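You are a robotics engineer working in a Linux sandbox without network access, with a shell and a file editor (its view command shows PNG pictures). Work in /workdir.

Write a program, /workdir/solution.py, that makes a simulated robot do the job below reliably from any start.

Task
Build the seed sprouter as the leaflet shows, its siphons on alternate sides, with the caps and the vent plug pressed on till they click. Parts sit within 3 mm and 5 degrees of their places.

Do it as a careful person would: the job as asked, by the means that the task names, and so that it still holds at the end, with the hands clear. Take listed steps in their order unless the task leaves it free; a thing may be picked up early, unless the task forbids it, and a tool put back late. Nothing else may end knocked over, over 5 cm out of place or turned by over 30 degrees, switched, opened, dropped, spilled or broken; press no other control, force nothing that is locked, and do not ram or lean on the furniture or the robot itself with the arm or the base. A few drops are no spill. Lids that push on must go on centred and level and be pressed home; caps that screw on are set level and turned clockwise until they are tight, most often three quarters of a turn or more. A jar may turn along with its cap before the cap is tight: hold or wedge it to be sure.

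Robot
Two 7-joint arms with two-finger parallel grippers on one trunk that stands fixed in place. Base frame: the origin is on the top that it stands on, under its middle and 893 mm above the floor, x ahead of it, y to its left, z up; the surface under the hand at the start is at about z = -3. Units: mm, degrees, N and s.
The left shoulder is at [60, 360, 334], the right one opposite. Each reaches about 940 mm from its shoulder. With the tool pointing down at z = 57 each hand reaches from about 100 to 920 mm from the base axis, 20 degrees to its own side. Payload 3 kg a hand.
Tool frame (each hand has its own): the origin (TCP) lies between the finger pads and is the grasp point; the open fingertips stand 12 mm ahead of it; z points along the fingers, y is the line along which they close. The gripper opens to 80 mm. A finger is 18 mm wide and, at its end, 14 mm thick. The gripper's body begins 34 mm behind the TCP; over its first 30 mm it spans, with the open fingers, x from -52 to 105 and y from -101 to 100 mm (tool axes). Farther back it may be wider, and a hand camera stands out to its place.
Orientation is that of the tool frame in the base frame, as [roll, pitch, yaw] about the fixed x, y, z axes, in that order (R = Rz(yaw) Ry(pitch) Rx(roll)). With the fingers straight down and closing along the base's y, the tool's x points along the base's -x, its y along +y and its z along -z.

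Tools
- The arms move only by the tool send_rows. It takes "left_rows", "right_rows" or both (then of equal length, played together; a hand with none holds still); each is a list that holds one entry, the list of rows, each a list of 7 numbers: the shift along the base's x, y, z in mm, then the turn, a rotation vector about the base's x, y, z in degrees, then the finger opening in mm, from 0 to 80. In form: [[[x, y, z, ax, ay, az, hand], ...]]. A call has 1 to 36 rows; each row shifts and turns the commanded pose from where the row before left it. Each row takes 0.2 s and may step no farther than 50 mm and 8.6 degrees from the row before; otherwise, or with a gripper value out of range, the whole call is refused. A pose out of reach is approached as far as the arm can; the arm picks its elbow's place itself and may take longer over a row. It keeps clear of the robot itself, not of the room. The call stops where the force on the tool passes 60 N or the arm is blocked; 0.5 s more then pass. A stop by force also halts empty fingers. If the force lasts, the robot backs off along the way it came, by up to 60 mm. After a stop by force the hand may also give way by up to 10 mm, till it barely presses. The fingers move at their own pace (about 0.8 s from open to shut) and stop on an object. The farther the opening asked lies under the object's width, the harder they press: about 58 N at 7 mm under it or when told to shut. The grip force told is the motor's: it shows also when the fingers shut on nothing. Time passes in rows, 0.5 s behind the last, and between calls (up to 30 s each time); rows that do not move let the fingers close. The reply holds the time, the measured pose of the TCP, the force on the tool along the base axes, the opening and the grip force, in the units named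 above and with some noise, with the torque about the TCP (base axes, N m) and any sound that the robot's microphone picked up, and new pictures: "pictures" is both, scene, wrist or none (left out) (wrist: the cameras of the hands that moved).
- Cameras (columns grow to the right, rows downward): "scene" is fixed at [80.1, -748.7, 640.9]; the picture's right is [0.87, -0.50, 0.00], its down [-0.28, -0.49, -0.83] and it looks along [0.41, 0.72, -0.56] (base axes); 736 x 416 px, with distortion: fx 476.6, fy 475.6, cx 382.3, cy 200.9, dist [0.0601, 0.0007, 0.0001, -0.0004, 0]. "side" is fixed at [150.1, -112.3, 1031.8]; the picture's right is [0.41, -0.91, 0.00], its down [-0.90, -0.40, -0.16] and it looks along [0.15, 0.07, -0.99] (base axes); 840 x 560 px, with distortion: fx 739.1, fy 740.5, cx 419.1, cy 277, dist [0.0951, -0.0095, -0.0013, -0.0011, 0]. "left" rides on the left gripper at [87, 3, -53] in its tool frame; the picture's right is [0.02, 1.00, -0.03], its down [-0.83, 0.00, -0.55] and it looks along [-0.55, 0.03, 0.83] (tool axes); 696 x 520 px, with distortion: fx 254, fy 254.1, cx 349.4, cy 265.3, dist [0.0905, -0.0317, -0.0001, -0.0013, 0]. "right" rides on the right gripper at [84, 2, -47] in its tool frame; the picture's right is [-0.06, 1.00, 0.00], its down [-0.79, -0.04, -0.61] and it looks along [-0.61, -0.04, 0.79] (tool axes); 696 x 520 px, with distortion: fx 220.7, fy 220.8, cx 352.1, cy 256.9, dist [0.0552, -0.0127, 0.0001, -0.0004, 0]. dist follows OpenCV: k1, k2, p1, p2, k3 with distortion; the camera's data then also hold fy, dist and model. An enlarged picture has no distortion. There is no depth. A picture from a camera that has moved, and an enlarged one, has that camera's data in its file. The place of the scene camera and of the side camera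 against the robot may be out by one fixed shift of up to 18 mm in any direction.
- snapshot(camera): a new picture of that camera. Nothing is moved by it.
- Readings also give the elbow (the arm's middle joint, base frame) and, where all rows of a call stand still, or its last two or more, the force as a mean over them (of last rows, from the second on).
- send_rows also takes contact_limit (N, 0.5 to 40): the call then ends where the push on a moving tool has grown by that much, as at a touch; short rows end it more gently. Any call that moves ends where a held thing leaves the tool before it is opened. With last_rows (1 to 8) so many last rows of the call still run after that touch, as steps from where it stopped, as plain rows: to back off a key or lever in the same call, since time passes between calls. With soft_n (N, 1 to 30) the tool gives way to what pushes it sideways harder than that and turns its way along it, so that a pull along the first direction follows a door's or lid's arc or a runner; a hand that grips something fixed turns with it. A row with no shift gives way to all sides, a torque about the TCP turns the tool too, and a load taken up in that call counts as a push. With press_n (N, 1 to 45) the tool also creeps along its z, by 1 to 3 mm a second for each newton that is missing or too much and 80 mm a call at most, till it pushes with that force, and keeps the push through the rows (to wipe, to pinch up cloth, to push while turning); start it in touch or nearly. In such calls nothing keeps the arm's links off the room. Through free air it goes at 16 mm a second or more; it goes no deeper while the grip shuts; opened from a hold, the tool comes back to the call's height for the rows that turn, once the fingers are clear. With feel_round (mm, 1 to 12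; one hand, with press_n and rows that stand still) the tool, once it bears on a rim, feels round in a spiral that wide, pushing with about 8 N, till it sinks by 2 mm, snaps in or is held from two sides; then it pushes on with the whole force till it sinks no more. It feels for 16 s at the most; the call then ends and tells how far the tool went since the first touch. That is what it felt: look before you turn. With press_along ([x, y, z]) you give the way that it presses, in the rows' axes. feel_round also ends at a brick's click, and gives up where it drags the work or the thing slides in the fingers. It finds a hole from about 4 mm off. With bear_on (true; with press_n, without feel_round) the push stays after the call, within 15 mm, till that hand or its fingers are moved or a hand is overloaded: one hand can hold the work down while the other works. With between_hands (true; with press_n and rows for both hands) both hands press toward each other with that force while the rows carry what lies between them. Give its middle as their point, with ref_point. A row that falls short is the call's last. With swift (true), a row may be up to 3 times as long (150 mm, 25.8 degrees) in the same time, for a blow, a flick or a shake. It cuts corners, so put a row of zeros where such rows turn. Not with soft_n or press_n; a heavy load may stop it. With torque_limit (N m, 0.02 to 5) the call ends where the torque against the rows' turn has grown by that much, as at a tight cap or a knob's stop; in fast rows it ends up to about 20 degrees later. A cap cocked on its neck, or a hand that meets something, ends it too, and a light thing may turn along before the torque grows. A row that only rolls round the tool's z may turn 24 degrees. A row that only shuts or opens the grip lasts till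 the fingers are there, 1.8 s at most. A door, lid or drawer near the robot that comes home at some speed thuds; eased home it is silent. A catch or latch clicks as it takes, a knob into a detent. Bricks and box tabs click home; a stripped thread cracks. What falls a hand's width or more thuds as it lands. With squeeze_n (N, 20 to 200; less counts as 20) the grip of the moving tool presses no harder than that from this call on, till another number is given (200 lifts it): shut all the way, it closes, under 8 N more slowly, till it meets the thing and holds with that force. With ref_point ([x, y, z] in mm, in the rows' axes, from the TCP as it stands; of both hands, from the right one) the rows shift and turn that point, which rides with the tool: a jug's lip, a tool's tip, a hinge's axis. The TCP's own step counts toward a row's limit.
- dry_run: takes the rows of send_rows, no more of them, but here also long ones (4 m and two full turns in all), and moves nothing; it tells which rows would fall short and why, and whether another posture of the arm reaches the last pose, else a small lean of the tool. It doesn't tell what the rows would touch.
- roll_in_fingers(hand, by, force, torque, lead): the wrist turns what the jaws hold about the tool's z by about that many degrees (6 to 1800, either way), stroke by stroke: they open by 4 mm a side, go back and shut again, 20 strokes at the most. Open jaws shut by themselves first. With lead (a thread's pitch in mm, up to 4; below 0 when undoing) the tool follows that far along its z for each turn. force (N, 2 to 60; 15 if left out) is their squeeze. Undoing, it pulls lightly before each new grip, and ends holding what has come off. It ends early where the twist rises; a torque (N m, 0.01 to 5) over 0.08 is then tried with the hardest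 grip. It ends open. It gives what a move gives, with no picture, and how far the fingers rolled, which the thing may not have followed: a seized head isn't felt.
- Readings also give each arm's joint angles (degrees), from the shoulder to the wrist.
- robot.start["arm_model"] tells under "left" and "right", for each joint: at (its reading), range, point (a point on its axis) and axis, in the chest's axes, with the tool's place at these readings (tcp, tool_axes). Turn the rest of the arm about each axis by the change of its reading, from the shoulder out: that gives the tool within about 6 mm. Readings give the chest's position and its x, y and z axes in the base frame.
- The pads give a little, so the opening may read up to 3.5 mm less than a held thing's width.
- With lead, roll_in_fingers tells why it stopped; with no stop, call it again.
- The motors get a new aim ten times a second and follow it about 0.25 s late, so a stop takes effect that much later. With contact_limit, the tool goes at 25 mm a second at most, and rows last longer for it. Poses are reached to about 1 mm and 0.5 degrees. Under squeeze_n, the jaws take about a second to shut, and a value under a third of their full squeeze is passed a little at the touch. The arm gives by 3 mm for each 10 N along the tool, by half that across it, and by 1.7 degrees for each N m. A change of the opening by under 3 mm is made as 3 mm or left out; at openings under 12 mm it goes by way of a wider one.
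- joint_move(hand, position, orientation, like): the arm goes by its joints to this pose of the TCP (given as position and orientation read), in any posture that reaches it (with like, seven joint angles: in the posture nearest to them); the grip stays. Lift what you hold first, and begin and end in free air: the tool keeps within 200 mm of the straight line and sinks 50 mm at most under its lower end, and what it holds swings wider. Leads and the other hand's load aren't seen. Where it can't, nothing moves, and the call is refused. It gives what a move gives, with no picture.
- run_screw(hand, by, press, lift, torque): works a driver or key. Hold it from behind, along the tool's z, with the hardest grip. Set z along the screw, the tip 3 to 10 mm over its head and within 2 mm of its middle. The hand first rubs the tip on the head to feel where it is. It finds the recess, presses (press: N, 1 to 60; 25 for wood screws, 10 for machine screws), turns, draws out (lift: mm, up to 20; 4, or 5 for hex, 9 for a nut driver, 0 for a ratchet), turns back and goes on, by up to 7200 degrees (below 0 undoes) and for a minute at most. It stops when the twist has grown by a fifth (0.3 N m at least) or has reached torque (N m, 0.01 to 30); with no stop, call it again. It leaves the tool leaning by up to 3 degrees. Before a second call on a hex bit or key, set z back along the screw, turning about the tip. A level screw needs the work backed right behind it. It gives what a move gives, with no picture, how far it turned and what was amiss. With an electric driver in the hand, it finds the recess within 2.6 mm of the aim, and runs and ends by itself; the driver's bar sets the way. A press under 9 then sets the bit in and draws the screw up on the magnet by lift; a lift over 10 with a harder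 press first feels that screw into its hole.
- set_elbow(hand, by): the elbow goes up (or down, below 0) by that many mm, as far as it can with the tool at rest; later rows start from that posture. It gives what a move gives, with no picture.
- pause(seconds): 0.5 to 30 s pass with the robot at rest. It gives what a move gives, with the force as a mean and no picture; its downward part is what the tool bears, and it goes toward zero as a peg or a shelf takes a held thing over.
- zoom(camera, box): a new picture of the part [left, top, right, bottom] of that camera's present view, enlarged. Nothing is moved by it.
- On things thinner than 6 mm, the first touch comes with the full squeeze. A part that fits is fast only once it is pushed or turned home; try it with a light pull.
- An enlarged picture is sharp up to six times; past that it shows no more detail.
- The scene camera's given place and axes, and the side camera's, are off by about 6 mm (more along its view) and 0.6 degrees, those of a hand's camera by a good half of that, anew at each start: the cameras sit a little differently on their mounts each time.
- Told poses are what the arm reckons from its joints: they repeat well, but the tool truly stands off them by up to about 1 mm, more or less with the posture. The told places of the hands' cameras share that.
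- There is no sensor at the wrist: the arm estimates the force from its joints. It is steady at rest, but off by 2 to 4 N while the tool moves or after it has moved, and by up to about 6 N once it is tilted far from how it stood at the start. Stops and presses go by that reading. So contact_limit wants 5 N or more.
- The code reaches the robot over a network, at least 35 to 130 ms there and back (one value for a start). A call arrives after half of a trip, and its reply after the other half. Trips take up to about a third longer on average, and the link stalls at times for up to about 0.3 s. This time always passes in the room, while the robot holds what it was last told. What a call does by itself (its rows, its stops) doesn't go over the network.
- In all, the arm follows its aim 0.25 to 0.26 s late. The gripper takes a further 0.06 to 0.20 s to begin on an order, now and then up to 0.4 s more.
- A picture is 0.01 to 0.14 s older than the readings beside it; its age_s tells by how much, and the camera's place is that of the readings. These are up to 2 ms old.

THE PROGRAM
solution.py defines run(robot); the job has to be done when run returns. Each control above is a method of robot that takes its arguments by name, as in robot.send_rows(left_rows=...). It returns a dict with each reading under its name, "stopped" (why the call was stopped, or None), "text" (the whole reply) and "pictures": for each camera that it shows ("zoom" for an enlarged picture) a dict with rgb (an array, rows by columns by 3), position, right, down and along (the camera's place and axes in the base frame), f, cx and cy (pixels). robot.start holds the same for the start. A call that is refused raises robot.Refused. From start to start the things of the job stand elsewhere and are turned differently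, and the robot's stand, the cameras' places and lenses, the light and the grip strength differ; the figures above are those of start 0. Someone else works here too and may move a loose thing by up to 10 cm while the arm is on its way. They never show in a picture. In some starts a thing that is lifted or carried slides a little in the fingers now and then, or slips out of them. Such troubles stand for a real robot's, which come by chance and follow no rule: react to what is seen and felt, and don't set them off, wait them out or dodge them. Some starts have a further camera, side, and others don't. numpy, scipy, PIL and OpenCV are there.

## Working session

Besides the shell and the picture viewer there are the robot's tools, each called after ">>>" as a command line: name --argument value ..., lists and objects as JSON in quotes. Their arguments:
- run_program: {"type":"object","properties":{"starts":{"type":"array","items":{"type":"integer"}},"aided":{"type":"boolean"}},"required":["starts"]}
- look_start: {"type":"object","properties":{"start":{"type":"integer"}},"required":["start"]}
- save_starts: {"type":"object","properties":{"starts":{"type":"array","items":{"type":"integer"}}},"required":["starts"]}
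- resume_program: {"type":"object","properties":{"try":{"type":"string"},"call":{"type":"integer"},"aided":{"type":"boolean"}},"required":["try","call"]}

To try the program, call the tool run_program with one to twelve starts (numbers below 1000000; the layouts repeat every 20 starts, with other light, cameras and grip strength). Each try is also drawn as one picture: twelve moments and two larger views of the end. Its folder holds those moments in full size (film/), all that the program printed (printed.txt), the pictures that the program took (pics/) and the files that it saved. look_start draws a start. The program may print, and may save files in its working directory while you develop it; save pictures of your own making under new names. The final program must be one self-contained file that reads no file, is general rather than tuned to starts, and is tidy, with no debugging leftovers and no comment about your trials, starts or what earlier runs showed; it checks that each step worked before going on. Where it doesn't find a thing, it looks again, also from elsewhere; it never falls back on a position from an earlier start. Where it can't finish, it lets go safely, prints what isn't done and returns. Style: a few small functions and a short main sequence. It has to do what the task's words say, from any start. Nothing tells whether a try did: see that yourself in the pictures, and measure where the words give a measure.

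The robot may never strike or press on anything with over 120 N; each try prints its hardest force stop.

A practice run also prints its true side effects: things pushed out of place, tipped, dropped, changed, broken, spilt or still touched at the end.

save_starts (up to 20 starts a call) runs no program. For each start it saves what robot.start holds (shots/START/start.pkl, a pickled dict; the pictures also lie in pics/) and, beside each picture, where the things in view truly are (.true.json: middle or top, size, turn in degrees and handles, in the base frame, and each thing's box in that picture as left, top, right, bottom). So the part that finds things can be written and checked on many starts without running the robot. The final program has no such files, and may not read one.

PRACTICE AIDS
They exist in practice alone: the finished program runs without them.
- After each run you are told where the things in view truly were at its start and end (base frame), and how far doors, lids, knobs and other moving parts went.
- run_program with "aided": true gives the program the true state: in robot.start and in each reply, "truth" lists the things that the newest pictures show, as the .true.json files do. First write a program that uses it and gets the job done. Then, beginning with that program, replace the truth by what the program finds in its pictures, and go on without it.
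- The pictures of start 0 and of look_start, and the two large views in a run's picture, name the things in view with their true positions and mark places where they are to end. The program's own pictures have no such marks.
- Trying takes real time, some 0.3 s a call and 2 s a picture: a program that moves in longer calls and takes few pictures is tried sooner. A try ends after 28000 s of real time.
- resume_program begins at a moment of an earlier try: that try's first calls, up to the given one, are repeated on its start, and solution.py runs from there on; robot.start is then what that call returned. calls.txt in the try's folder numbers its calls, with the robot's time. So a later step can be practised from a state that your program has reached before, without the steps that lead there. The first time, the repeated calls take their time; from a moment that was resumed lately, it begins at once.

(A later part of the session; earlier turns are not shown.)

>>> run_program --starts '[74204,74205,74206,74207,74208,74209,74210,74211,74212,74213,74214,74215]'

```text
start 74204: the program ran to its end; ended at 710 s after 416 calls; force stops 0; side effects: none; picture: runs/044_start74204/film.png
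truly, at the start (base frame, mm): sprouting tier middle [404.0, 180.0, 23.0], turned 90.0 degrees; sprouting tier middle [360.0, -135.0, 23.0], turned -80.0 degrees; sprouting tier middle [431.0, 321.0, 23.0], turned -90.0 degrees; sprouter lid middle [325.0, -285.0, 18.0], turned -102.0 degrees; siphon cap middle [286.0, 225.0, 13.0], turned -23.0 degrees; siphon cap middle [287.0, 168.0, 13.0], turned -132.0 degrees; siphon cap middle [243.0, -119.0, 13.0], turned -86.0 degrees; vent plug middle [207.0, -254.0, 17.0], turned -99.0 degrees; misting bottle trigger middle [371.0, 591.0, 181.0], turned to -0.0 degrees (shut 0.0, open 20.0); sprouter leaflet middle [579.0, 13.0, 127.0], turned -99.0 degrees; misting bottle middle [342.0, 601.0, 111.0], turned 161.0 degrees; drip dish middle [356.0, 29.0, 29.0], turned -99.0 degrees; sprouter kit board middle [327.0, 33.0, 6.0], turned -99.0 degrees
truly, at the end (base frame, mm): sprouting tier middle [357.0, 29.0, 65.0], turned -99.0 degrees; sprouting tier middle [357.0, 29.0, 95.0], turned 81.0 degrees; sprouting tier middle [357.0, 30.0, 125.0], turned -99.0 degrees; sprouter lid middle [357.0, 29.0, 149.0], turned -99.0 degrees; siphon cap middle [353.0, 4.0, 66.0], turned -83.0 degrees; siphon cap middle [361.0, 55.0, 96.0], turned -132.0 degrees; siphon cap middle [353.0, 4.0, 125.0], turned -112.0 degrees; vent plug middle [357.0, 29.0, 165.0], turned -49.0 degrees; misting bottle trigger middle [371.0, 591.0, 181.0], turned to -0.0 degrees (shut 0.0, open 20.0); misting bottle middle [342.0, 601.0, 111.0], turned 161.0 degrees
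truly, parts that move: misting bottle trigger turns from 0 (shut) to 20 (open) degrees: -0 at the start, -0 to -0 on the way, -0 at the end
Looking again for the green tier: the green tier is no longer where it was
The sprouter is built.

start 74205: the program ran to its end; ended at 703 s after 415 calls; force stops 0; side effects: none; picture: runs/044_start74205/film.png
truly, at the start (base frame, mm): sprouting tier middle [373.0, -369.0, 22.0], turned 141.0 degrees; sprouting tier middle [364.0, 97.0, 22.0], turned 121.0 degrees; sprouting tier middle [394.0, -200.0, 22.0], turned 88.0 degrees; sprouter lid middle [363.0, 247.0, 17.0], turned 179.0 degrees; siphon cap middle [257.0, 141.0, 12.0], turned -70.0 degrees; siphon cap middle [264.0, 61.0, 12.0], turned -55.0 degrees; siphon cap middle [262.0, -248.0, 12.0], turned -44.0 degrees; vent plug middle [272.0, -374.0, 16.0], turned -87.0 degrees; sprouter leaflet middle [596.0, -64.0, 123.0], turned -86.0 degrees; drip dish middle [362.0, -68.0, 28.0], turned -87.0 degrees; sprouter kit board middle [332.0, -69.0, 5.0], turned -87.0 degrees
truly, at the end (base frame, mm): sprouting tier middle [362.0, -67.0, 64.0], turned -87.0 degrees; sprouting tier middle [362.0, -67.0, 94.0], turned 92.0 degrees; sprouting tier middle [362.0, -67.0, 124.0], turned -88.0 degrees; sprouter lid middle [362.0, -68.0, 148.0], turned -178.0 degrees; siphon cap middle [363.0, -93.0, 65.0], turned -149.0 degrees; siphon cap middle [361.0, -41.0, 95.0], turned -55.0 degrees; siphon cap middle [363.0, -93.0, 124.0], turned -9.0 degrees; vent plug middle [362.0, -68.0, 164.0], turned -18.0 degrees; misting bottle trigger middle [265.0, 487.0, 180.0], turned to -0.0 degrees (shut 0.0, open 20.0); misting bottle middle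 [236.0, 491.0, 110.0], turned 173.0 degrees
truly, parts that move: misting bottle trigger turns from 0 (shut) to 20 (open) degrees: -0 at the start, -0 to -0 on the way, -0 at the end
Looking again for the orange tier: the orange tier is no longer where it was
The sprouter is built.

start 74206: the program ran to its end; ended at 704 s after 424 calls; force stops 0; side effects: none; picture: runs/044_start74206/film.png
truly, at the start (base frame, mm): sprouting tier middle [338.0, -268.0, 18.0], turned 89.0 degrees; sprouting tier middle [376.0, 186.0, 18.0], turned -16.0 degrees; sprouting tier middle [358.0, 27.0, 18.0], turned 78.0 degrees; sprouter lid middle [320.0, -415.0, 13.0], turned -141.0 degrees; siphon cap middle [237.0, 101.0, 9.0], turned 0.0 degrees; siphon cap middle [233.0, 19.0, 9.0], turned 23.0 degrees; siphon cap middle [207.0, -283.0, 9.0], turned -96.0 degrees; vent plug middle [176.0, -390.0, 11.0], turned 115.0 degrees; sprouter leaflet middle [552.0, -138.0, 123.0], turned -96.0 degrees; drip dish middle [324.0, -116.0, 24.0], turned -95.0 degrees; sprouter kit board middle [295.0, -114.0, 1.0], turned -95.0 degrees
truly, at the end (base frame, mm): sprouting tier middle [324.0, -117.0, 60.0], turned -95.0 degrees; sprouting tier middle [324.0, -117.0, 89.0], turned 85.0 degrees; sprouting tier middle [325.0, -116.0, 118.0], turned -96.0 degrees; sprouter lid middle [324.0, -116.0, 143.0], turned -6.0 degrees; siphon cap middle [322.0, -142.0, 60.0], turned 80.0 degrees; siphon cap middle [327.0, -91.0, 90.0], turned -58.0 degrees; siphon cap middle [322.0, -142.0, 119.0], turned -57.0 degrees; vent plug middle [324.0, -116.0, 158.0], turned 115.0 degrees; misting bottle trigger middle [301.0, 446.0, 176.0], turned to -0.0 degrees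 (shut 0.0, open 20.0); misting bottle middle [272.0, 454.0, 106.0], turned 165.0 degrees
truly, parts that move: misting bottle trigger turns from 0 (shut) to 20 (open) degrees: -0 at the start, -0 to -0 on the way, -0 at the end
Looking again for the purple tier: the purple tier is no longer where it was
The sprouter is built.

start 74207: the program ran to its end; ended at 647 s after 377 calls; force stops 0; side effects: none; picture: runs/044_start74207/film.png
truly, at the start (base frame, mm): sprouting tier middle [384.0, -205.0, 23.0], turned 100.0 degrees; sprouting tier middle [321.0, 238.0, 23.0], turned 83.0 degrees; sprouting tier middle [341.0, 105.0, 23.0], turned 94.0 degrees; sprouter lid middle [393.0, -353.0, 18.0], turned -120.0 degrees; siphon cap middle [200.0, 126.0, 14.0], turned -76.0 degrees; siphon cap middle [222.0, 68.0, 14.0], turned 47.0 degrees; siphon cap middle [280.0, -225.0, 14.0], turned 10.0 degrees; vent plug middle [294.0, -366.0, 18.0], turned -80.0 degrees; sprouter leaflet middle [554.0, 38.0, 126.0], turned -80.0 degrees; drip dish middle [341.0, -54.0, 29.0], turned -80.0 degrees; sprouter kit board middle [313.0, -59.0, 6.0], turned -80.0 degrees
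truly, at the end (base frame, mm): sprouting tier middle [342.0, -53.0, 65.0], turned -80.0 degrees; sprouting tier middle [342.0, -54.0, 94.0], turned 100.0 degrees; sprouting tier middle [341.0, -54.0, 124.0], turned -80.0 degrees; sprouter lid middle [342.0, -54.0, 148.0], turned -80.0 degrees; siphon cap middle [346.0, -78.0, 66.0], turned -156.0 degrees; siphon cap middle [338.0, -28.0, 95.0], turned -33.0 degrees; siphon cap middle [346.0, -79.0, 124.0], turned 71.0 degrees; vent plug middle [342.0, -54.0, 163.0], turned -50.0 degrees; misting bottle trigger middle [171.0, 482.0, 181.0], turned to -0.0 degrees (shut 0.0, open 20.0)
truly, parts that move: misting bottle trigger turns from 0 (shut) to 20 (open) degrees: -0 at the start, -0 to -0 on the way, -0 at the end
The sprouter is built.

start 74208: the program ran to its end; ended at 618 s after 365 calls; force stops 0; side effects: none; picture: runs/044_start74208/film.png
truly, at the start (base frame, mm): sprouting tier middle [353.0, 198.0, 19.0], turned 0.0 degrees; sprouting tier middle [333.0, -257.0, 19.0], turned 86.0 degrees; sprouting tier middle [338.0, 48.0, 19.0], turned 87.0 degrees; sprouter lid middle [309.0, -395.0, 14.0], turned -108.0 degrees; siphon cap middle [225.0, 104.0, 10.0], turned -69.0 degrees; siphon cap middle [232.0, 39.0, 10.0], turned -21.0 degrees; siphon cap middle [189.0, -262.0, 10.0], turned -164.0 degrees; vent plug middle [183.0, -381.0, 12.0], turned -162.0 degrees; sprouter leaflet middle [549.0, -191.0, 122.0], turned -92.0 degrees; drip dish middle [316.0, -107.0, 26.0], turned -93.0 degrees; sprouter kit board middle [286.0, -106.0, 3.0], turned -93.0 degrees
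truly, at the end (base frame, mm): sprouting tier middle [317.0, -108.0, 61.0], turned -93.0 degrees; sprouting tier middle [316.0, -108.0, 90.0], turned 87.0 degrees; sprouting tier middle [316.0, -108.0, 120.0], turned -93.0 degrees; sprouter lid middle [315.0, -108.0, 144.0], turned -3.0 degrees; siphon cap middle [315.0, -133.0, 62.0], turned 21.0 degrees; siphon cap middle [317.0, -82.0, 91.0], turned -90.0 degrees; siphon cap middle [315.0, -134.0, 120.0], turned -83.0 degrees; vent plug middle [315.0, -108.0, 160.0], turned -62.0 degrees; misting bottle trigger middle [271.0, 453.0, 178.0], turned to -0.0 degrees (shut 0.0, open 20.0); misting bottle middle [242.0, 460.0, 108.0], turned 167.0 degrees; sprouter leaflet middle [549.0, -191.0, 122.0], turned -92.0 degrees
truly, parts that move: misting bottle trigger turns from 0 (shut) to 20 (open) degrees: -0 at the start, -0 to -0 on the way, -0 at the end
The sprouter is built.

start 74209: the program ran to its end; ended at 630 s after 375 calls; force stops 0; side effects: none; picture: runs/044_start74209/film.png
truly, at the start (base frame, mm): sprouting tier middle [416.0, 33.0, 20.0], turned 75.0 degrees; sprouting tier middle [357.0, -276.0, 20.0], turned -3.0 degrees; sprouting tier middle [439.0, 182.0, 20.0], turned 63.0 degrees; sprouter lid middle [297.0, -421.0, 15.0], turned 71.0 degrees; siphon cap middle [299.0, 97.0, 10.0], turned 87.0 degrees; siphon cap middle [289.0, 30.0, 10.0], turned -69.0 degrees; siphon cap middle [213.0, -245.0, 10.0], turned 7.0 degrees; vent plug middle [191.0, -369.0, 13.0], turned -99.0 degrees; misting bottle trigger middle [390.0, 448.0, 178.0], turned to -0.0 degrees (shut 0.0, open 20.0); sprouter leaflet middle [564.0, -220.0, 120.0], turned -100.0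 degrees; misting bottle middle [362.0, 458.0, 108.0], turned 160.0 degrees; drip dish middle [359.0, -114.0, 26.0], turned -100.0 degrees
truly, at the end (base frame, mm): sprouting tier middle [359.0, -115.0, 63.0], turned -100.0 degrees; sprouting tier middle [359.0, -115.0, 93.0], turned 80.0 degrees; sprouting tier middle [359.0, -114.0, 123.0], turned -100.0 degrees; sprouter lid middle [359.0, -114.0, 147.0], turned 170.0 degrees; siphon cap middle [355.0, -141.0, 63.0], turned 92.0 degrees; siphon cap middle [364.0, -89.0, 93.0], turned -68.0 degrees; siphon cap middle [355.0, -140.0, 123.0], turned 68.0 degrees; vent plug middle [359.0, -114.0, 163.0], turned 1.0 degrees; misting bottle middle [362.0, 458.0, 108.0], turned 160.0 degrees; sprouter leaflet middle [564.0, -220.0, 120.0], turned -100.0 degrees
truly, parts that move: misting bottle trigger turns from 0 (shut) to 20 (open) degrees: -0 at the start, -0 to -0 on the way, -0 at the end
The sprouter is built.

start 74210: the program ran to its end; ended at 672 s after 380 calls; force stops 0; side effects: none; picture: runs/044_start74210/film.png
truly, at the start (base frame, mm): sprouting tier middle [358.0, 66.0, 17.0], turned 95.0 degrees; sprouting tier middle [359.0, 233.0, 17.0], turned 101.0 degrees; sprouting tier middle [374.0, -381.0, 17.0], turned 127.0 degrees; sprouter lid middle [377.0, -212.0, 12.0], turned 100.0 degrees; siphon cap middle [230.0, 137.0, 8.0], turned 36.0 degrees; siphon cap middle [251.0, 54.0, 8.0], turned 134.0 degrees; siphon cap middle [254.0, -235.0, 8.0], turned -55.0 degrees; vent plug middle [256.0, -372.0, 12.0], turned -88.0 degrees; sprouter leaflet middle [593.0, -43.0, 114.0], turned -85.0 degrees; drip dish middle [347.0, -66.0, 24.0], turned -88.0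 degrees; sprouter kit board middle [318.0, -67.0, 0.0], turned -88.0 degrees
truly, at the end (base frame, mm): sprouting tier middle [347.0, -66.0, 60.0], turned -87.0 degrees; sprouting tier middle [347.0, -65.0, 89.0], turned 93.0 degrees; sprouting tier middle [348.0, -65.0, 119.0], turned -87.0 degrees; sprouter lid middle [347.0, -66.0, 144.0], turned 93.0 degrees; siphon cap middle [349.0, -92.0, 60.0], turned 57.0 degrees; siphon cap middle [346.0, -40.0, 90.0], turned 115.0 degrees; siphon cap middle [349.0, -91.0, 120.0], turned 2.0 degrees; vent plug middle [347.0, -66.0, 160.0], turned -7.0 degrees; misting bottle middle [223.0, 493.0, 105.0], turned 172.0 degrees
truly, parts that move: misting bottle trigger turns from 0 (shut) to 20 (open) degrees: -0 at the start, -0 to -0 on the way, -0 at the end
The sprouter is built.

start 74211: the program ran to its end; ended at 670 s after 388 calls; force stops 0; side effects: none; picture: runs/044_start74211/film.png
truly, at the start (base frame, mm): sprouting tier middle [334.0, 101.0, 19.0], turned 95.0 degrees; sprouting tier middle [375.0, -197.0, 19.0], turned 83.0 degrees; sprouting tier middle [319.0, 252.0, 19.0], turned 84.0 degrees; sprouter lid middle [371.0, -364.0, 14.0], turned 90.0 degrees; siphon cap middle [208.0, 145.0, 10.0], turned 8.0 degrees; siphon cap middle [211.0, 71.0, 10.0], turned -151.0 degrees; siphon cap middle [222.0, -229.0, 10.0], turned 110.0 degrees; vent plug middle [267.0, -369.0, 14.0], turned -83.0 degrees; sprouter leaflet middle [565.0, -61.0, 117.0], turned -87.0 degrees; misting bottle trigger middle [197.0, 485.0, 177.0], turned to -0.0 degrees (shut 0.0, open 20.0); drip dish middle [334.0, -61.0, 26.0], turned -83.0 degrees; sprouter kit board middle [304.0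, -64.0, 3.0], turned -83.0 degrees
truly, at the end (base frame, mm): sprouting tier middle [334.0, -60.0, 61.0], turned -83.0 degrees; sprouting tier middle [333.0, -60.0, 91.0], turned 97.0 degrees; sprouting tier middle [333.0, -60.0, 120.0], turned -83.0 degrees; sprouter lid middle [334.0, -61.0, 144.0], turned 97.0 degrees; siphon cap middle [337.0, -86.0, 62.0], turned 28.0 degrees; siphon cap middle [330.0, -35.0, 91.0], turned 129.0 degrees; siphon cap middle [336.0, -85.0, 121.0], turned 169.0 degrees; vent plug middle [334.0, -61.0, 160.0], turned -33.0 degrees; misting bottle trigger middle [197.0, 485.0, 177.0], turned to -0.0 degrees (shut 0.0, open 20.0); misting bottle middle [167.0, 487.0, 108.0], turned 177.0 degrees
truly, parts that move: misting bottle trigger turns from 0 (shut) to 20 (open) degrees: -0 at the start, -0 to -0 on the way, -0 at the end
The sprouter is built.

start 74212: the program ran to its end; ended at 635 s after 378 calls; force stops 0; side effects: none; picture: runs/044_start74212/film.png
truly, at the start (base frame, mm): sprouting tier middle [374.0, 200.0, 19.0], turned 79.0 degrees; sprouting tier middle [303.0, -79.0, 19.0], turned 66.0 degrees; sprouting tier middle [391.0, 351.0, 19.0], turned -103.0 degrees; sprouter lid middle [248.0, -241.0, 14.0], turned -172.0 degrees; siphon cap middle [268.0, 274.0, 9.0], turned -90.0 degrees; siphon cap middle [250.0, 226.0, 9.0], turned -99.0 degrees; siphon cap middle [184.0, -79.0, 9.0], turned 96.0 degrees; vent plug middle [168.0, -182.0, 12.0], turned -29.0 degrees; misting bottle trigger middle [366.0, 628.0, 177.0], turned to -0.0 degrees (shut 0.0, open 20.0); sprouter leaflet middle [527.0, -89.0, 124.0], turned -100.0 degrees; misting bottle middle [338.0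, 639.0, 107.0], turned 158.0 degrees; drip dish middle [317.0, 67.0, 25.0], turned -102.0 degrees
truly, at the end (base frame, mm): sprouting tier middle [317.0, 68.0, 61.0], turned -102.0 degrees; sprouting tier middle [317.0, 67.0, 90.0], turned 77.0 degrees; sprouting tier middle [316.0, 67.0, 120.0], turned -103.0 degrees; sprouter lid middle [316.0, 68.0, 145.0], turned 167.0 degrees; siphon cap middle [311.0, 43.0, 62.0], turned -179.0 degrees; siphon cap middle [323.0, 92.0, 91.0], turned -180.0 degrees; siphon cap middle [311.0, 42.0, 121.0], turned 176.0 degrees; vent plug middle [316.0, 68.0, 160.0], turned -10.0 degrees
truly, parts that move: misting bottle trigger turns from 0 (shut) to 20 (open) degrees: -0 at the start, -0 to -0 on the way, -0 at the end
The sprouter is built.

start 74213: the program ran to its end; ended at 660 s after 390 calls; force stops 0; side effects: none; picture: runs/044_start74213/film.png
truly, at the start (base frame, mm): sprouting tier middle [333.0, 255.0, 19.0], turned 103.0 degrees; sprouting tier middle [412.0, -338.0, 19.0], turned 62.0 degrees; sprouting tier middle [352.0, 113.0, 19.0], turned 110.0 degrees; sprouter lid middle [375.0, -200.0, 14.0], turned 97.0 degrees; siphon cap middle [210.0, 150.0, 9.0], turned -58.0 degrees; siphon cap middle [229.0, 76.0, 9.0], turned 119.0 degrees; siphon cap middle [251.0, -220.0, 9.0], turned 120.0 degrees; vent plug middle [257.0, -369.0, 12.0], turned -170.0 degrees; sprouter leaflet middle [551.0, 54.0, 119.0], turned -84.0 degrees; misting bottle trigger middle [203.0, 500.0, 177.0], turned to -0.0 degrees (shut 0.0, open 20.0); drip dish middle [341.0, -46.0, 25.0], turned -83.0 degrees; sprouter kit board middle [312.0, -49.0, 2.0], turned -83.0 degrees; misting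 bottle middle [173.0, 501.0, 107.0], turned 177.0 degrees
truly, at the end (base frame, mm): sprouting tier middle [341.0, -45.0, 61.0], turned -83.0 degrees; sprouting tier middle [340.0, -44.0, 90.0], turned 97.0 degrees; sprouting tier middle [340.0, -45.0, 120.0], turned -83.0 degrees; sprouter lid middle [341.0, -45.0, 144.0], turned 97.0 degrees; siphon cap middle [344.0, -70.0, 62.0], turned -99.0 degrees; siphon cap middle [337.0, -19.0, 91.0], turned 39.0 degrees; siphon cap middle [343.0, -70.0, 120.0], turned 160.0 degrees; vent plug middle [341.0, -45.0, 160.0], turned -89.0 degrees; misting bottle trigger middle [203.0, 500.0, 177.0], turned to -0.0 degrees (shut 0.0, open 20.0); misting bottle middle [173.0, 501.0, 107.0], turned 177.0 degrees
truly, parts that move: misting bottle trigger turns from 0 (shut) to 20 (open) degrees: -0 at the start, -0 to -0 on the way, -0 at the end
The sprouter is built.

start 74214: the program ran to its end; ended at 637 s after 379 calls; force stops 0; side effects: none; picture: runs/044_start74214/film.png
truly, at the start (base frame, mm): sprouting tier middle [467.0, 400.0, 20.0], turned 85.0 degrees; sprouting tier middle [366.0, -21.0, 20.0], turned 83.0 degrees; sprouting tier middle [418.0, 241.0, 20.0], turned -10.0 degrees; sprouter lid middle [328.0, -179.0, 15.0], turned 132.0 degrees; siphon cap middle [311.0, 322.0, 11.0], turned -107.0 degrees; siphon cap middle [300.0, 265.0, 11.0], turned -36.0 degrees; siphon cap middle [251.0, -14.0, 11.0], turned 137.0 degrees; vent plug middle [222.0, -135.0, 13.0], turned -89.0 degrees; sprouter leaflet middle [596.0, 54.0, 124.0], turned -107.0 degrees; misting bottle trigger middle [432.0, 676.0, 179.0], turned to -0.0 degrees (shut 0.0, open 20.0); misting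 bottle middle [404.0, 688.0, 109.0], turned 157.0 degrees; drip dish middle [370.0, 117.0, 27.0], turned -103.0 degrees; sprouter kit board middle [342.0, 124.0, 4.0], turned -103.0 degrees
truly, at the end (base frame, mm): sprouting tier middle [370.0, 117.0, 62.0], turned -104.0 degrees; sprouting tier middle [371.0, 116.0, 92.0], turned 77.0 degrees; sprouting tier middle [370.0, 116.0, 121.0], turned -104.0 degrees; sprouter lid middle [370.0, 117.0, 145.0], turned 76.0 degrees; siphon cap middle [364.0, 92.0, 63.0], turned -125.0 degrees; siphon cap middle [377.0, 141.0, 92.0], turned -116.0 degrees; siphon cap middle [364.0, 92.0, 122.0], turned 136.0 degrees; vent plug middle [370.0, 117.0, 161.0], turned -49.0 degrees; misting bottle middle [404.0, 688.0, 109.0], turned 157.0 degrees
truly, parts that move: misting bottle trigger turns from 0 (shut) to 20 (open) degrees: -0 at the start, -0 to -0 on the way, -0 at the end
The sprouter is built.

start 74215: the program ran to its end; ended at 775 s after 443 calls; force stops 0; side effects: none; picture: runs/044_start74215/film.png
truly, at the start (base frame, mm): sprouting tier middle [358.0, 128.0, 24.0], turned -27.0 degrees; sprouting tier middle [418.0, -351.0, 24.0], turned 174.0 degrees; sprouting tier middle [325.0, 276.0, 24.0], turned 93.0 degrees; sprouter lid middle [420.0, -179.0, 19.0], turned -17.0 degrees; siphon cap middle [249.0, 144.0, 14.0], turned -35.0 degrees; siphon cap middle [245.0, 99.0, 14.0], turned -28.0 degrees; siphon cap middle [313.0, -193.0, 14.0], turned -5.0 degrees; vent plug middle [312.0, -349.0, 19.0], turned -81.0 degrees; sprouter leaflet middle [608.0, -39.0, 126.0], turned -85.0 degrees; drip dish middle [368.0, -32.0, 30.0], turned -81.0 degrees; sprouter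 kit board middle [338.0, -37.0, 7.0], turned -81.0 degrees; misting bottle trigger middle [210.0, 508.0, 182.0], turned to -0.0 degrees (shut 0.0, open 20.0); misting bottle middle [180.0, 509.0, 112.0], turned 179.0 degrees
truly, at the end (base frame, mm): sprouting tier middle [369.0, -32.0, 67.0], turned -81.0 degrees; sprouting tier middle [368.0, -32.0, 97.0], turned 99.0 degrees; sprouting tier middle [368.0, -31.0, 127.0], turned -80.0 degrees; sprouter lid middle [368.0, -31.0, 152.0], turned -80.0 degrees; siphon cap middle [364.0, -6.0, 97.0], turned -35.0 degrees; siphon cap middle [373.0, -58.0, 67.0], turned -28.0 degrees; siphon cap middle [373.0, -57.0, 127.0], turned 46.0 degrees; vent plug middle [368.0, -31.0, 167.0], turned -60.0 degrees; misting bottle trigger middle [210.0, 508.0, 182.0], turned to -0.0 degrees (shut 0.0, open 20.0); misting bottle middle [180.0, 509.0, 112.0], turned 179.0 degrees
truly, parts that move: misting bottle trigger turns from 0 (shut) to 20 (open) degrees: -0 at the start, -0 to -0 on the way, -0 at the end
Looking again for the green tier: the green tier is no longer where it was
The sprouter is built.
```

>>> run_program --starts '[885316,885317,885318,885319,885320,885321,885322,885323,912345,777770,654327,345674]'

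```text
start 885316: the program ran to its end; ended at 615 s after 365 calls; force stops 0; side effects: none; picture: runs/045_start885316/film.png
truly, at the start (base frame, mm): sprouting tier middle [373.0, -228.0, 21.0], turned -101.0 degrees; sprouting tier middle [368.0, 60.0, 21.0], turned 84.0 degrees; sprouting tier middle [367.0, 188.0, 21.0], turned 88.0 degrees; sprouter lid middle [364.0, -377.0, 16.0], turned -13.0 degrees; siphon cap middle [240.0, 121.0, 11.0], turned -80.0 degrees; siphon cap middle [251.0, 52.0, 11.0], turned -13.0 degrees; siphon cap middle [261.0, -238.0, 11.0], turned -77.0 degrees; vent plug middle [222.0, -370.0, 13.0], turned 48.0 degrees; sprouter leaflet middle [576.0, -154.0, 125.0], turned -93.0 degrees; drip dish middle [345.0, -89.0, 27.0], turned -90.0 degrees; sprouter kit board middle [316.0, -89.0, 4.0], turned -90.0 degrees; misting bottle trigger middle [279.0, 469.0, 179.0], turned to -0.0 degrees (shut 0.0, open 20.0)
truly, at the end (base frame, mm): sprouting tier middle [346.0, -90.0, 63.0], turned -91.0 degrees; sprouting tier middle [347.0, -90.0, 92.0], turned 89.0 degrees; sprouting tier middle [346.0, -89.0, 121.0], turned -91.0 degrees; sprouter lid middle [346.0, -89.0, 146.0], turned -1.0 degrees; siphon cap middle [346.0, -115.0, 63.0], turned -7.0 degrees; siphon cap middle [347.0, -64.0, 92.0], turned -7.0 degrees; siphon cap middle [346.0, -114.0, 122.0], turned -11.0 degrees; vent plug middle [346.0, -89.0, 161.0], turned 138.0 degrees; misting bottle trigger middle [279.0, 469.0, 179.0], turned to -0.0 degrees (shut 0.0, open 20.0); misting bottle middle [250.0, 475.0, 109.0], turned 170.0 degrees
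truly, parts that move: misting bottle trigger turns from 0 (shut) to 20 (open) degrees: -0 at the start, -0 to -0 on the way, -0 at the end
The sprouter is built.

start 885317: the program ran to its end; ended at 632 s after 372 calls; force stops 0; side effects: none; picture: runs/045_start885317/film.png
truly, at the start (base frame, mm): sprouting tier middle [367.0, -275.0, 19.0], turned -27.0 degrees; sprouting tier middle [370.0, 53.0, 19.0], turned 65.0 degrees; sprouting tier middle [364.0, 201.0, 19.0], turned -104.0 degrees; sprouter lid middle [377.0, -419.0, 14.0], turned -89.0 degrees; siphon cap middle [256.0, 73.0, 10.0], turned -167.0 degrees; siphon cap middle [261.0, 30.0, 10.0], turned 154.0 degrees; siphon cap middle [265.0, -245.0, 10.0], turned 50.0 degrees; vent plug middle [253.0, -411.0, 14.0], turned -90.0 degrees; sprouter leaflet middle [578.0, -63.0, 118.0], turned -90.0 degrees; drip dish middle [356.0, -106.0, 26.0], turned -90.0 degrees; sprouter kit board middle [326.0, -107.0, 2.0], turned -90.0 degrees
truly, at the end (base frame, mm): sprouting tier middle [357.0, -106.0, 62.0], turned -90.0 degrees; sprouting tier middle [357.0, -106.0, 92.0], turned 90.0 degrees; sprouting tier middle [356.0, -106.0, 122.0], turned -90.0 degrees; sprouter lid middle [356.0, -107.0, 147.0], turned 0.0 degrees; siphon cap middle [357.0, -132.0, 63.0], turned -87.0 degrees; siphon cap middle [357.0, -80.0, 93.0], turned 173.0 degrees; siphon cap middle [356.0, -132.0, 122.0], turned 108.0 degrees; vent plug middle [356.0, -107.0, 163.0], turned 100.0 degrees; misting bottle trigger middle [283.0, 452.0, 177.0], turned to -0.0 degrees (shut 0.0, open 20.0); misting bottle middle [253.0, 457.0, 107.0], turned 170.0 degrees
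truly, parts that move: misting bottle trigger turns from 0 (shut) to 20 (open) degrees: -0 at the start, -0 to -0 on the way, -0 at the end
The sprouter is built.

start 885318: the program ran to its end; ended at 745 s after 456 calls; force stops 0; side effects: none; picture: runs/045_start885318/film.png
truly, at the start (base frame, mm): sprouting tier middle [377.0, -225.0, 25.0], turned 179.0 degrees; sprouting tier middle [335.0, 87.0, 25.0], turned -172.0 degrees; sprouting tier middle [311.0, 240.0, 25.0], turned 98.0 degrees; sprouter lid middle [382.0, -359.0, 20.0], turned -1.0 degrees; siphon cap middle [211.0, 105.0, 16.0], turned -55.0 degrees; siphon cap middle [212.0, 72.0, 16.0], turned 140.0 degrees; siphon cap middle [263.0, -228.0, 16.0], turned -16.0 degrees; vent plug middle [251.0, -353.0, 18.0], turned 37.0 degrees; sprouter leaflet middle [579.0, -32.0, 131.0], turned -83.0 degrees; drip dish middle [335.0, -57.0, 31.0], turned -82.0 degrees
truly, at the end (base frame, mm): sprouting tier middle [337.0, -58.0, 67.0], turned -82.0 degrees; sprouting tier middle [337.0, -57.0, 96.0], turned 98.0 degrees; sprouting tier middle [336.0, -58.0, 126.0], turned -82.0 degrees; sprouter lid middle [335.0, -58.0, 150.0], turned 8.0 degrees; siphon cap middle [340.0, -83.0, 68.0], turned -35.0 degrees; siphon cap middle [333.0, -32.0, 97.0], turned 40.0 degrees; siphon cap middle [340.0, -83.0, 126.0], turned 45.0 degrees; vent plug middle [335.0, -58.0, 166.0], turned 87.0 degrees; misting bottle trigger middle [192.0, 487.0, 183.0], turned to -0.0 degrees (shut 0.0, open 20.0); misting bottle middle [162.0, 488.0, 114.0], turned 178.0 degrees
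truly, parts that move: misting bottle trigger turns from 0 (shut) to 20 (open) degrees: -0 at the start, -0 to -0 on the way, -0 at the end
Looking again for the orange tier: the orange tier is no longer where it was
The sprouter is built.

start 885319: the program ran to its end; ended at 692 s after 422 calls; force stops 0; side effects: none; picture: runs/045_start885319/film.png
truly, at the start (base frame, mm): sprouting tier middle [341.0, 215.0, 19.0], turned 77.0 degrees; sprouting tier middle [352.0, 59.0, 19.0], turned 95.0 degrees; sprouting tier middle [365.0, -257.0, 19.0], turned -102.0 degrees; sprouter lid middle [340.0, -401.0, 14.0], turned -70.0 degrees; siphon cap middle [221.0, 106.0, 9.0], turned 64.0 degrees; siphon cap middle [237.0, 34.0, 9.0], turned 104.0 degrees; siphon cap middle [238.0, -276.0, 9.0], turned 131.0 degrees; vent plug middle [249.0, -396.0, 14.0], turned -87.0 degrees; sprouter leaflet middle [570.0, -31.0, 116.0], turned -90.0 degrees; drip dish middle [334.0, -93.0, 25.0], turned -87.0 degrees; sprouter kit board middle [305.0, -95.0, 2.0], turned -87.0 degrees; misting bottle trigger middle [232.0, 460.0, 177.0], turned to -0.0 degrees (shut 0.0, open 20.0)
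truly, at the end (base frame, mm): sprouting tier middle [335.0, -93.0, 61.0], turned -87.0 degrees; sprouting tier middle [335.0, -92.0, 90.0], turned 93.0 degrees; sprouting tier middle [335.0, -92.0, 119.0], turned -87.0 degrees; sprouter lid middle [334.0, -93.0, 143.0], turned -87.0 degrees; siphon cap middle [336.0, -118.0, 61.0], turned 24.0 degrees; siphon cap middle [333.0, -67.0, 90.0], turned 64.0 degrees; siphon cap middle [336.0, -117.0, 120.0], turned 171.0 degrees; vent plug middle [334.0, -93.0, 159.0], turned 93.0 degrees; misting bottle trigger middle [232.0, 460.0, 177.0], turned to -0.0 degrees (shut 0.0, open 20.0); misting bottle middle [202.0, 463.0, 107.0], turned 173.0 degrees
truly, parts that move: misting bottle trigger turns from 0 (shut) to 20 (open) degrees: -0 at the start, -0 to -0 on the way, -0 at the end
Looking again for the purple tier: the purple tier is no longer where it was
The sprouter is built.

start 885320: the program ran to its end; ended at 629 s after 381 calls; force stops 0; side effects: none; picture: runs/045_start885320/film.png
truly, at the start (base frame, mm): sprouting tier middle [425.0, -355.0, 24.0], turned 74.0 degrees; sprouting tier middle [393.0, -184.0, 24.0], turned -159.0 degrees; sprouting tier middle [316.0, 273.0, 24.0], turned 95.0 degrees; sprouter lid middle [346.0, 120.0, 19.0], turned -173.0 degrees; siphon cap middle [231.0, 124.0, 14.0], turned 105.0 degrees; siphon cap middle [226.0, 91.0, 14.0], turned 44.0 degrees; siphon cap middle [284.0, -218.0, 14.0], turned -168.0 degrees; vent plug middle [323.0, -354.0, 17.0], turned 9.0 degrees; sprouter leaflet middle [565.0, -15.0, 124.0], turned -81.0 degrees; drip dish middle [350.0, -47.0, 30.0], turned -81.0 degrees
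truly, at the end (base frame, mm): sprouting tier middle [350.0, -47.0, 67.0], turned -81.0 degrees; sprouting tier middle [350.0, -48.0, 96.0], turned 100.0 degrees; sprouting tier middle [350.0, -47.0, 126.0], turned -80.0 degrees; sprouter lid middle [351.0, -47.0, 151.0], turned -170.0 degrees; siphon cap middle [354.0, -73.0, 67.0], turned 84.0 degrees; siphon cap middle [346.0, -22.0, 97.0], turned -35.0 degrees; siphon cap middle [355.0, -73.0, 127.0], turned -108.0 degrees; vent plug middle [351.0, -47.0, 167.0], turned 19.0 degrees; misting bottle middle [158.0, 492.0, 112.0], turned 179.0 degrees
truly, parts that move: misting bottle trigger turns from 0 (shut) to 20 (open) degrees: -0 at the start, -0 to -0 on the way, -0 at the end
The sprouter is built.

start 885321: the program ran to its end; ended at 790 s after 457 calls; force stops 0; side effects: none; picture: runs/045_start885321/film.png
truly, at the start (base frame, mm): sprouting tier middle [411.0, 169.0, 17.0], turned -82.0 degrees; sprouting tier middle [431.0, 329.0, 17.0], turned 73.0 degrees; sprouting tier middle [368.0, -132.0, 17.0], turned 86.0 degrees; sprouter lid middle [345.0, -268.0, 12.0], turned 178.0 degrees; siphon cap middle [304.0, 231.0, 7.0], turned 39.0 degrees; siphon cap middle [293.0, 187.0, 7.0], turned 126.0 degrees; siphon cap middle [227.0, -118.0, 7.0], turned 8.0 degrees; vent plug middle [211.0, -251.0, 11.0], turned -99.0 degrees; sprouter leaflet middle [594.0, 19.0, 119.0], turned -98.0 degrees; misting bottle trigger middle [383.0, 592.0, 175.0], turned to -0.0 degrees (shut 0.0, open 20.0); drip dish middle [363.0, 30.0, 23.0], turned -99.0 degrees; sprouter kit board middle [334.0, 35.0, 0.0], turned -99.0 degrees
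truly, at the end (base frame, mm): sprouting tier middle [364.0, 29.0, 59.0], turned -99.0 degrees; sprouting tier middle [364.0, 30.0, 89.0], turned 81.0 degrees; sprouting tier middle [364.0, 29.0, 119.0], turned -99.0 degrees; sprouter lid middle [364.0, 30.0, 143.0], turned -99.0 degrees; siphon cap middle [360.0, 4.0, 60.0], turned 36.0 degrees; siphon cap middle [368.0, 55.0, 90.0], turned 68.0 degrees; siphon cap middle [360.0, 4.0, 119.0], turned 9.0 degrees; vent plug middle [364.0, 30.0, 159.0], turned -60.0 degrees; misting bottle trigger middle [383.0, 592.0, 175.0], turned to -0.0 degrees (shut 0.0, open 20.0); misting bottle middle [355.0, 602.0, 105.0], turned 161.0 degrees
truly, parts that move: misting bottle trigger turns from 0 (shut) to 20 (open) degrees: -0 at the start, -0 to -0 on the way, -0 at the end
Looking again for the orange tier: the orange tier is no longer where it was
Looking again for the plug: the left arm stopped in row 7 (left hand): the held thing left the tool; the commanded pose is now the measured one
The sprouter is built.

start 885322: the program ran to its end; ended at 643 s after 385 calls; force stops 0; side effects: none; picture: runs/045_start885322/film.png
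truly, at the start (base frame, mm): sprouting tier middle [346.0, -332.0, 17.0], turned 179.0 degrees; sprouting tier middle [394.0, 84.0, 17.0], turned -76.0 degrees; sprouting tier middle [422.0, 224.0, 17.0], turned 17.0 degrees; sprouter lid middle [355.0, -194.0, 12.0], turned 8.0 degrees; siphon cap middle [273.0, 172.0, 8.0], turned -169.0 degrees; siphon cap middle [262.0, 114.0, 8.0], turned 81.0 degrees; siphon cap middle [210.0, -214.0, 8.0], turned -146.0 degrees; vent plug middle [214.0, -345.0, 12.0], turned 102.0 degrees; sprouter leaflet middle [598.0, -100.0, 119.0], turned -97.0 degrees; drip dish middle [352.0, -55.0, 24.0], turned -96.0 degrees; sprouter kit board middle [322.0, -51.0, 0.0], turned -96.0 degrees
truly, at the end (base frame, mm): sprouting tier middle [353.0, -54.0, 60.0], turned -97.0 degrees; sprouting tier middle [353.0, -54.0, 90.0], turned 83.0 degrees; sprouting tier middle [353.0, -54.0, 120.0], turned -97.0 degrees; sprouter lid middle [352.0, -54.0, 145.0], turned -7.0 degrees; siphon cap middle [350.0, -80.0, 61.0], turned -70.0 degrees; siphon cap middle [356.0, -29.0, 90.0], turned 100.0 degrees; siphon cap middle [349.0, -79.0, 120.0], turned -126.0 degrees; vent plug middle [352.0, -54.0, 160.0], turned -179.0 degrees; misting bottle middle [315.0, 517.0, 105.0], turned 164.0 degrees
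truly, parts that move: misting bottle trigger turns from 0 (shut) to 20 (open) degrees: -0 at the start, -0 to -0 on the way, -0 at the end
The sprouter is built.

start 885323: the program ran to its end; ended at 650 s after 378 calls; force stops 0; side effects: none; picture: runs/045_start885323/film.png
truly, at the start (base frame, mm): sprouting tier middle [432.0, -335.0, 17.0], turned -47.0 degrees; sprouting tier middle [401.0, -187.0, 17.0], turned 113.0 degrees; sprouting tier middle [329.0, 125.0, 17.0], turned 105.0 degrees; sprouter lid middle [297.0, 261.0, 12.0], turned 93.0 degrees; siphon cap middle [191.0, 143.0, 8.0], turned 97.0 degrees; siphon cap middle [213.0, 75.0, 8.0], turned 17.0 degrees; siphon cap middle [278.0, -225.0, 8.0], turned -60.0 degrees; vent plug middle [294.0, -328.0, 10.0], turned -68.0 degrees; sprouter leaflet middle [568.0, -25.0, 118.0], turned -77.0 degrees; drip dish middle [342.0, -36.0, 24.0], turned -77.0 degrees; sprouter kit board middle [314.0, -42.0, 0.0], turned -77.0 degrees
truly, at the end (base frame, mm): sprouting tier middle [343.0, -34.0, 59.0], turned -76.0 degrees; sprouting tier middle [343.0, -35.0, 89.0], turned 103.0 degrees; sprouting tier middle [343.0, -36.0, 118.0], turned -77.0 degrees; sprouter lid middle [342.0, -36.0, 143.0], turned 104.0 degrees; siphon cap middle [349.0, -59.0, 60.0], turned 178.0 degrees; siphon cap middle [337.0, -10.0, 89.0], turned -63.0 degrees; siphon cap middle [349.0, -60.0, 119.0], turned -19.0 degrees; vent plug middle [342.0, -36.0, 158.0], turned -38.0 degrees; misting bottle trigger middle [144.0, 491.0, 175.0], turned to -0.0 degrees (shut 0.0, open 20.0)
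truly, parts that move: misting bottle trigger turns from 0 (shut) to 20 (open) degrees: -0 at the start, -0 to -0 on the way, -0 at the end
The sprouter is built.

start 912345: the program ran to its end; ended at 699 s after 413 calls; force stops 0; side effects: none; picture: runs/045_start912345/film.png
truly, at the start (base frame, mm): sprouting tier middle [373.0, -369.0, 22.0], turned 141.0 degrees; sprouting tier middle [364.0, 97.0, 22.0], turned 121.0 degrees; sprouting tier middle [394.0, -200.0, 22.0], turned 88.0 degrees; sprouter lid middle [363.0, 247.0, 17.0], turned 179.0 degrees; siphon cap middle [257.0, 141.0, 12.0], turned -70.0 degrees; siphon cap middle [264.0, 61.0, 12.0], turned -55.0 degrees; siphon cap middle [262.0, -248.0, 12.0], turned -44.0 degrees; vent plug middle [272.0, -374.0, 16.0], turned -87.0 degrees; sprouter leaflet middle [596.0, -64.0, 123.0], turned -86.0 degrees; drip dish middle [362.0, -68.0, 28.0], turned -87.0 degrees; sprouter kit board middle [332.0, -69.0, 5.0], turned -87.0 degrees
truly, at the end (base frame, mm): sprouting tier middle [362.0, -67.0, 64.0], turned -87.0 degrees; sprouting tier middle [363.0, -68.0, 94.0], turned 93.0 degrees; sprouting tier middle [363.0, -68.0, 124.0], turned -87.0 degrees; sprouter lid middle [362.0, -69.0, 148.0], turned -177.0 degrees; siphon cap middle [364.0, -93.0, 65.0], turned -148.0 degrees; siphon cap middle [362.0, -42.0, 95.0], turned -55.0 degrees; siphon cap middle [364.0, -94.0, 124.0], turned -3.0 degrees; vent plug middle [362.0, -69.0, 164.0], turned -37.0 degrees
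truly, parts that move: misting bottle trigger turns from 0 (shut) to 20 (open) degrees: -0 at the start, -0 to -0 on the way, -0 at the end
Looking again for the green tier: the green tier is no longer where it was
The sprouter is built.

start 777770: the program ran to its end; ended at 735 s after 431 calls; force stops 0; side effects: none; picture: runs/045_start777770/film.png
truly, at the start (base frame, mm): sprouting tier middle [358.0, 66.0, 17.0], turned 95.0 degrees; sprouting tier middle [359.0, 233.0, 17.0], turned 101.0 degrees; sprouting tier middle [374.0, -381.0, 17.0], turned 127.0 degrees; sprouter lid middle [377.0, -212.0, 12.0], turned 100.0 degrees; siphon cap middle [230.0, 137.0, 8.0], turned 36.0 degrees; siphon cap middle [251.0, 54.0, 8.0], turned 134.0 degrees; siphon cap middle [254.0, -235.0, 8.0], turned -55.0 degrees; vent plug middle [256.0, -372.0, 12.0], turned -88.0 degrees; sprouter leaflet middle [593.0, -43.0, 114.0], turned -85.0 degrees; drip dish middle [347.0, -66.0, 24.0], turned -88.0 degrees
truly, at the end (base frame, mm): sprouting tier middle [347.0, -66.0, 60.0], turned -88.0 degrees; sprouting tier middle [347.0, -65.0, 89.0], turned 93.0 degrees; sprouting tier middle [347.0, -66.0, 119.0], turned -87.0 degrees; sprouter lid middle [347.0, -66.0, 144.0], turned 93.0 degrees; siphon cap middle [346.0, -40.0, 90.0], turned 22.0 degrees; siphon cap middle [348.0, -91.0, 60.0], turned -126.0 degrees; siphon cap middle [349.0, -91.0, 120.0], turned -15.0 degrees; vent plug middle [347.0, -66.0, 160.0], turned -27.0 degrees; misting bottle trigger middle [253.0, 489.0, 175.0], turned to -0.0 degrees (shut 0.0, open 20.0); misting bottle middle [223.0, 493.0, 105.0], turned 172.0 degrees
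truly, parts that move: misting bottle trigger turns from 0 (shut) to 20 (open) degrees: -0 at the start, -0 to -0 on the way, -0 at the end
Looking again for the orange tier: the orange tier is no longer where it was
The sprouter is built.

start 654327: the program ran to its end; ended at 779 s after 445 calls; force stops 0; side effects: none; picture: runs/045_start654327/film.png
truly, at the start (base frame, mm): sprouting tier middle [384.0, -205.0, 23.0], turned 100.0 degrees; sprouting tier middle [321.0, 238.0, 23.0], turned 83.0 degrees; sprouting tier middle [341.0, 105.0, 23.0], turned 94.0 degrees; sprouter lid middle [393.0, -353.0, 18.0], turned -120.0 degrees; siphon cap middle [200.0, 126.0, 14.0], turned -76.0 degrees; siphon cap middle [222.0, 68.0, 14.0], turned 47.0 degrees; siphon cap middle [280.0, -225.0, 14.0], turned 10.0 degrees; vent plug middle [294.0, -366.0, 18.0], turned -80.0 degrees; sprouter leaflet middle [554.0, 38.0, 126.0], turned -80.0 degrees; drip dish middle [341.0, -54.0, 29.0], turned -80.0 degrees; sprouter kit board middle [313.0, -59.0, 6.0], turned -80.0 degrees
truly, at the end (base frame, mm): sprouting tier middle [343.0, -54.0, 65.0], turned -80.0 degrees; sprouting tier middle [342.0, -55.0, 94.0], turned 100.0 degrees; sprouting tier middle [342.0, -54.0, 124.0], turned -80.0 degrees; sprouter lid middle [342.0, -54.0, 148.0], turned -80.0 degrees; siphon cap middle [347.0, -79.0, 66.0], turned 20.0 degrees; siphon cap middle [338.0, -30.0, 95.0], turned -32.0 degrees; siphon cap middle [347.0, -79.0, 124.0], turned 70.0 degrees; vent plug middle [342.0, -54.0, 163.0], turned -50.0 degrees; misting bottle trigger middle [171.0, 482.0, 181.0], turned to -0.0 degrees (shut 0.0, open 20.0)
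truly, parts that move: misting bottle trigger turns from 0 (shut) to 20 (open) degrees: -0 at the start, -0 to -0 on the way, -0 at the end
Looking again for the purple tier: the purple tier is no longer where it was
The sprouter is built.

start 345674: the program ran to its end; ended at 610 s after 362 calls; force stops 0; side effects: none; picture: runs/045_start345674/film.png
truly, at the start (base frame, mm): sprouting tier middle [467.0, 400.0, 20.0], turned 85.0 degrees; sprouting tier middle [366.0, -21.0, 20.0], turned 83.0 degrees; sprouting tier middle [418.0, 241.0, 20.0], turned -10.0 degrees; sprouter lid middle [328.0, -179.0, 15.0], turned 132.0 degrees; siphon cap middle [311.0, 322.0, 11.0], turned -107.0 degrees; siphon cap middle [300.0, 265.0, 11.0], turned -36.0 degrees; siphon cap middle [251.0, -14.0, 11.0], turned 137.0 degrees; vent plug middle [222.0, -135.0, 13.0], turned -89.0 degrees; misting bottle trigger middle [432.0, 676.0, 179.0], turned to -0.0 degrees (shut 0.0, open 20.0); sprouter leaflet middle [596.0, 54.0, 124.0], turned -107.0 degrees; misting bottle middle [404.0, 688.0, 109.0], turned 157.0 degrees; drip dish middle [370.0, 117.0, 27.0], turned -103.0 degrees; sprouter kit board middle [342.0, 124.0, 4.0], turned -103.0 degrees
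truly, at the end (base frame, mm): sprouting tier middle [370.0, 116.0, 62.0], turned -104.0 degrees; sprouting tier middle [371.0, 116.0, 92.0], turned 76.0 degrees; sprouting tier middle [371.0, 116.0, 121.0], turned -104.0 degrees; sprouter lid middle [370.0, 117.0, 145.0], turned 76.0 degrees; siphon cap middle [364.0, 91.0, 63.0], turned -126.0 degrees; siphon cap middle [377.0, 141.0, 92.0], turned -116.0 degrees; siphon cap middle [365.0, 91.0, 122.0], turned 135.0 degrees; vent plug middle [370.0, 117.0, 161.0], turned -49.0 degrees; misting bottle trigger middle [432.0, 676.0, 179.0], turned to -0.0 degrees (shut 0.0, open 20.0); misting bottle middle [404.0, 688.0, 109.0], turned 157.0 degrees
truly, parts that move: misting bottle trigger turns from 0 (shut) to 20 (open) degrees: -0 at the start, -0 to -0 on the way, -0 at the end
The sprouter is built.
```

```bash
cd /workdir && md5sum solution.py runs/04[45]_*/solution.py | cut -c1-32 | sort | uniq -c; cat runs/04[45]_*/printed.txt | cut -c1-200 | sed -E 's/(green|orange|purple) //g; s/row [0-9]+/row/' | sort | uniq -c; ls runs/045_start885321/film | tail -4; python3 - <<'E'
import glob
from PIL import Image
ds=sorted(glob.glob('runs/04[45]_*'))
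W,H=330,270
M=Image.new('RGB',(6*W,4*H))
for i,d in enumerate(ds):
    fs=[f for f in sorted(glob.glob(d+'/film/*')) if f.endswith(('png','jpg'))]
    ims=[Image.open(f) for f in fs]
    im=[m for m in ims if m.size==ims[0].size][-1]
    w,h=im.size
    M.paste(im.crop((int(.3*w),0,int(.85*w),int(.8*h))).resize((W,H)),(i%6*W,i//6*H))
M.save('/tmp/ends.png')
E
```

```text
     25 1e8cd16ad154c223d9d6b4f1e8391855
      1 Looking again for the plug: the left arm stopped in row (left hand): the held thing left the tool; the commanded pose is now the measured one
     10 Looking again for the tier: the tier is no longer where it was
     24 The sprouter is built.
08_419s.png
09_583s.png
10_685s.png
11_790s.png
```

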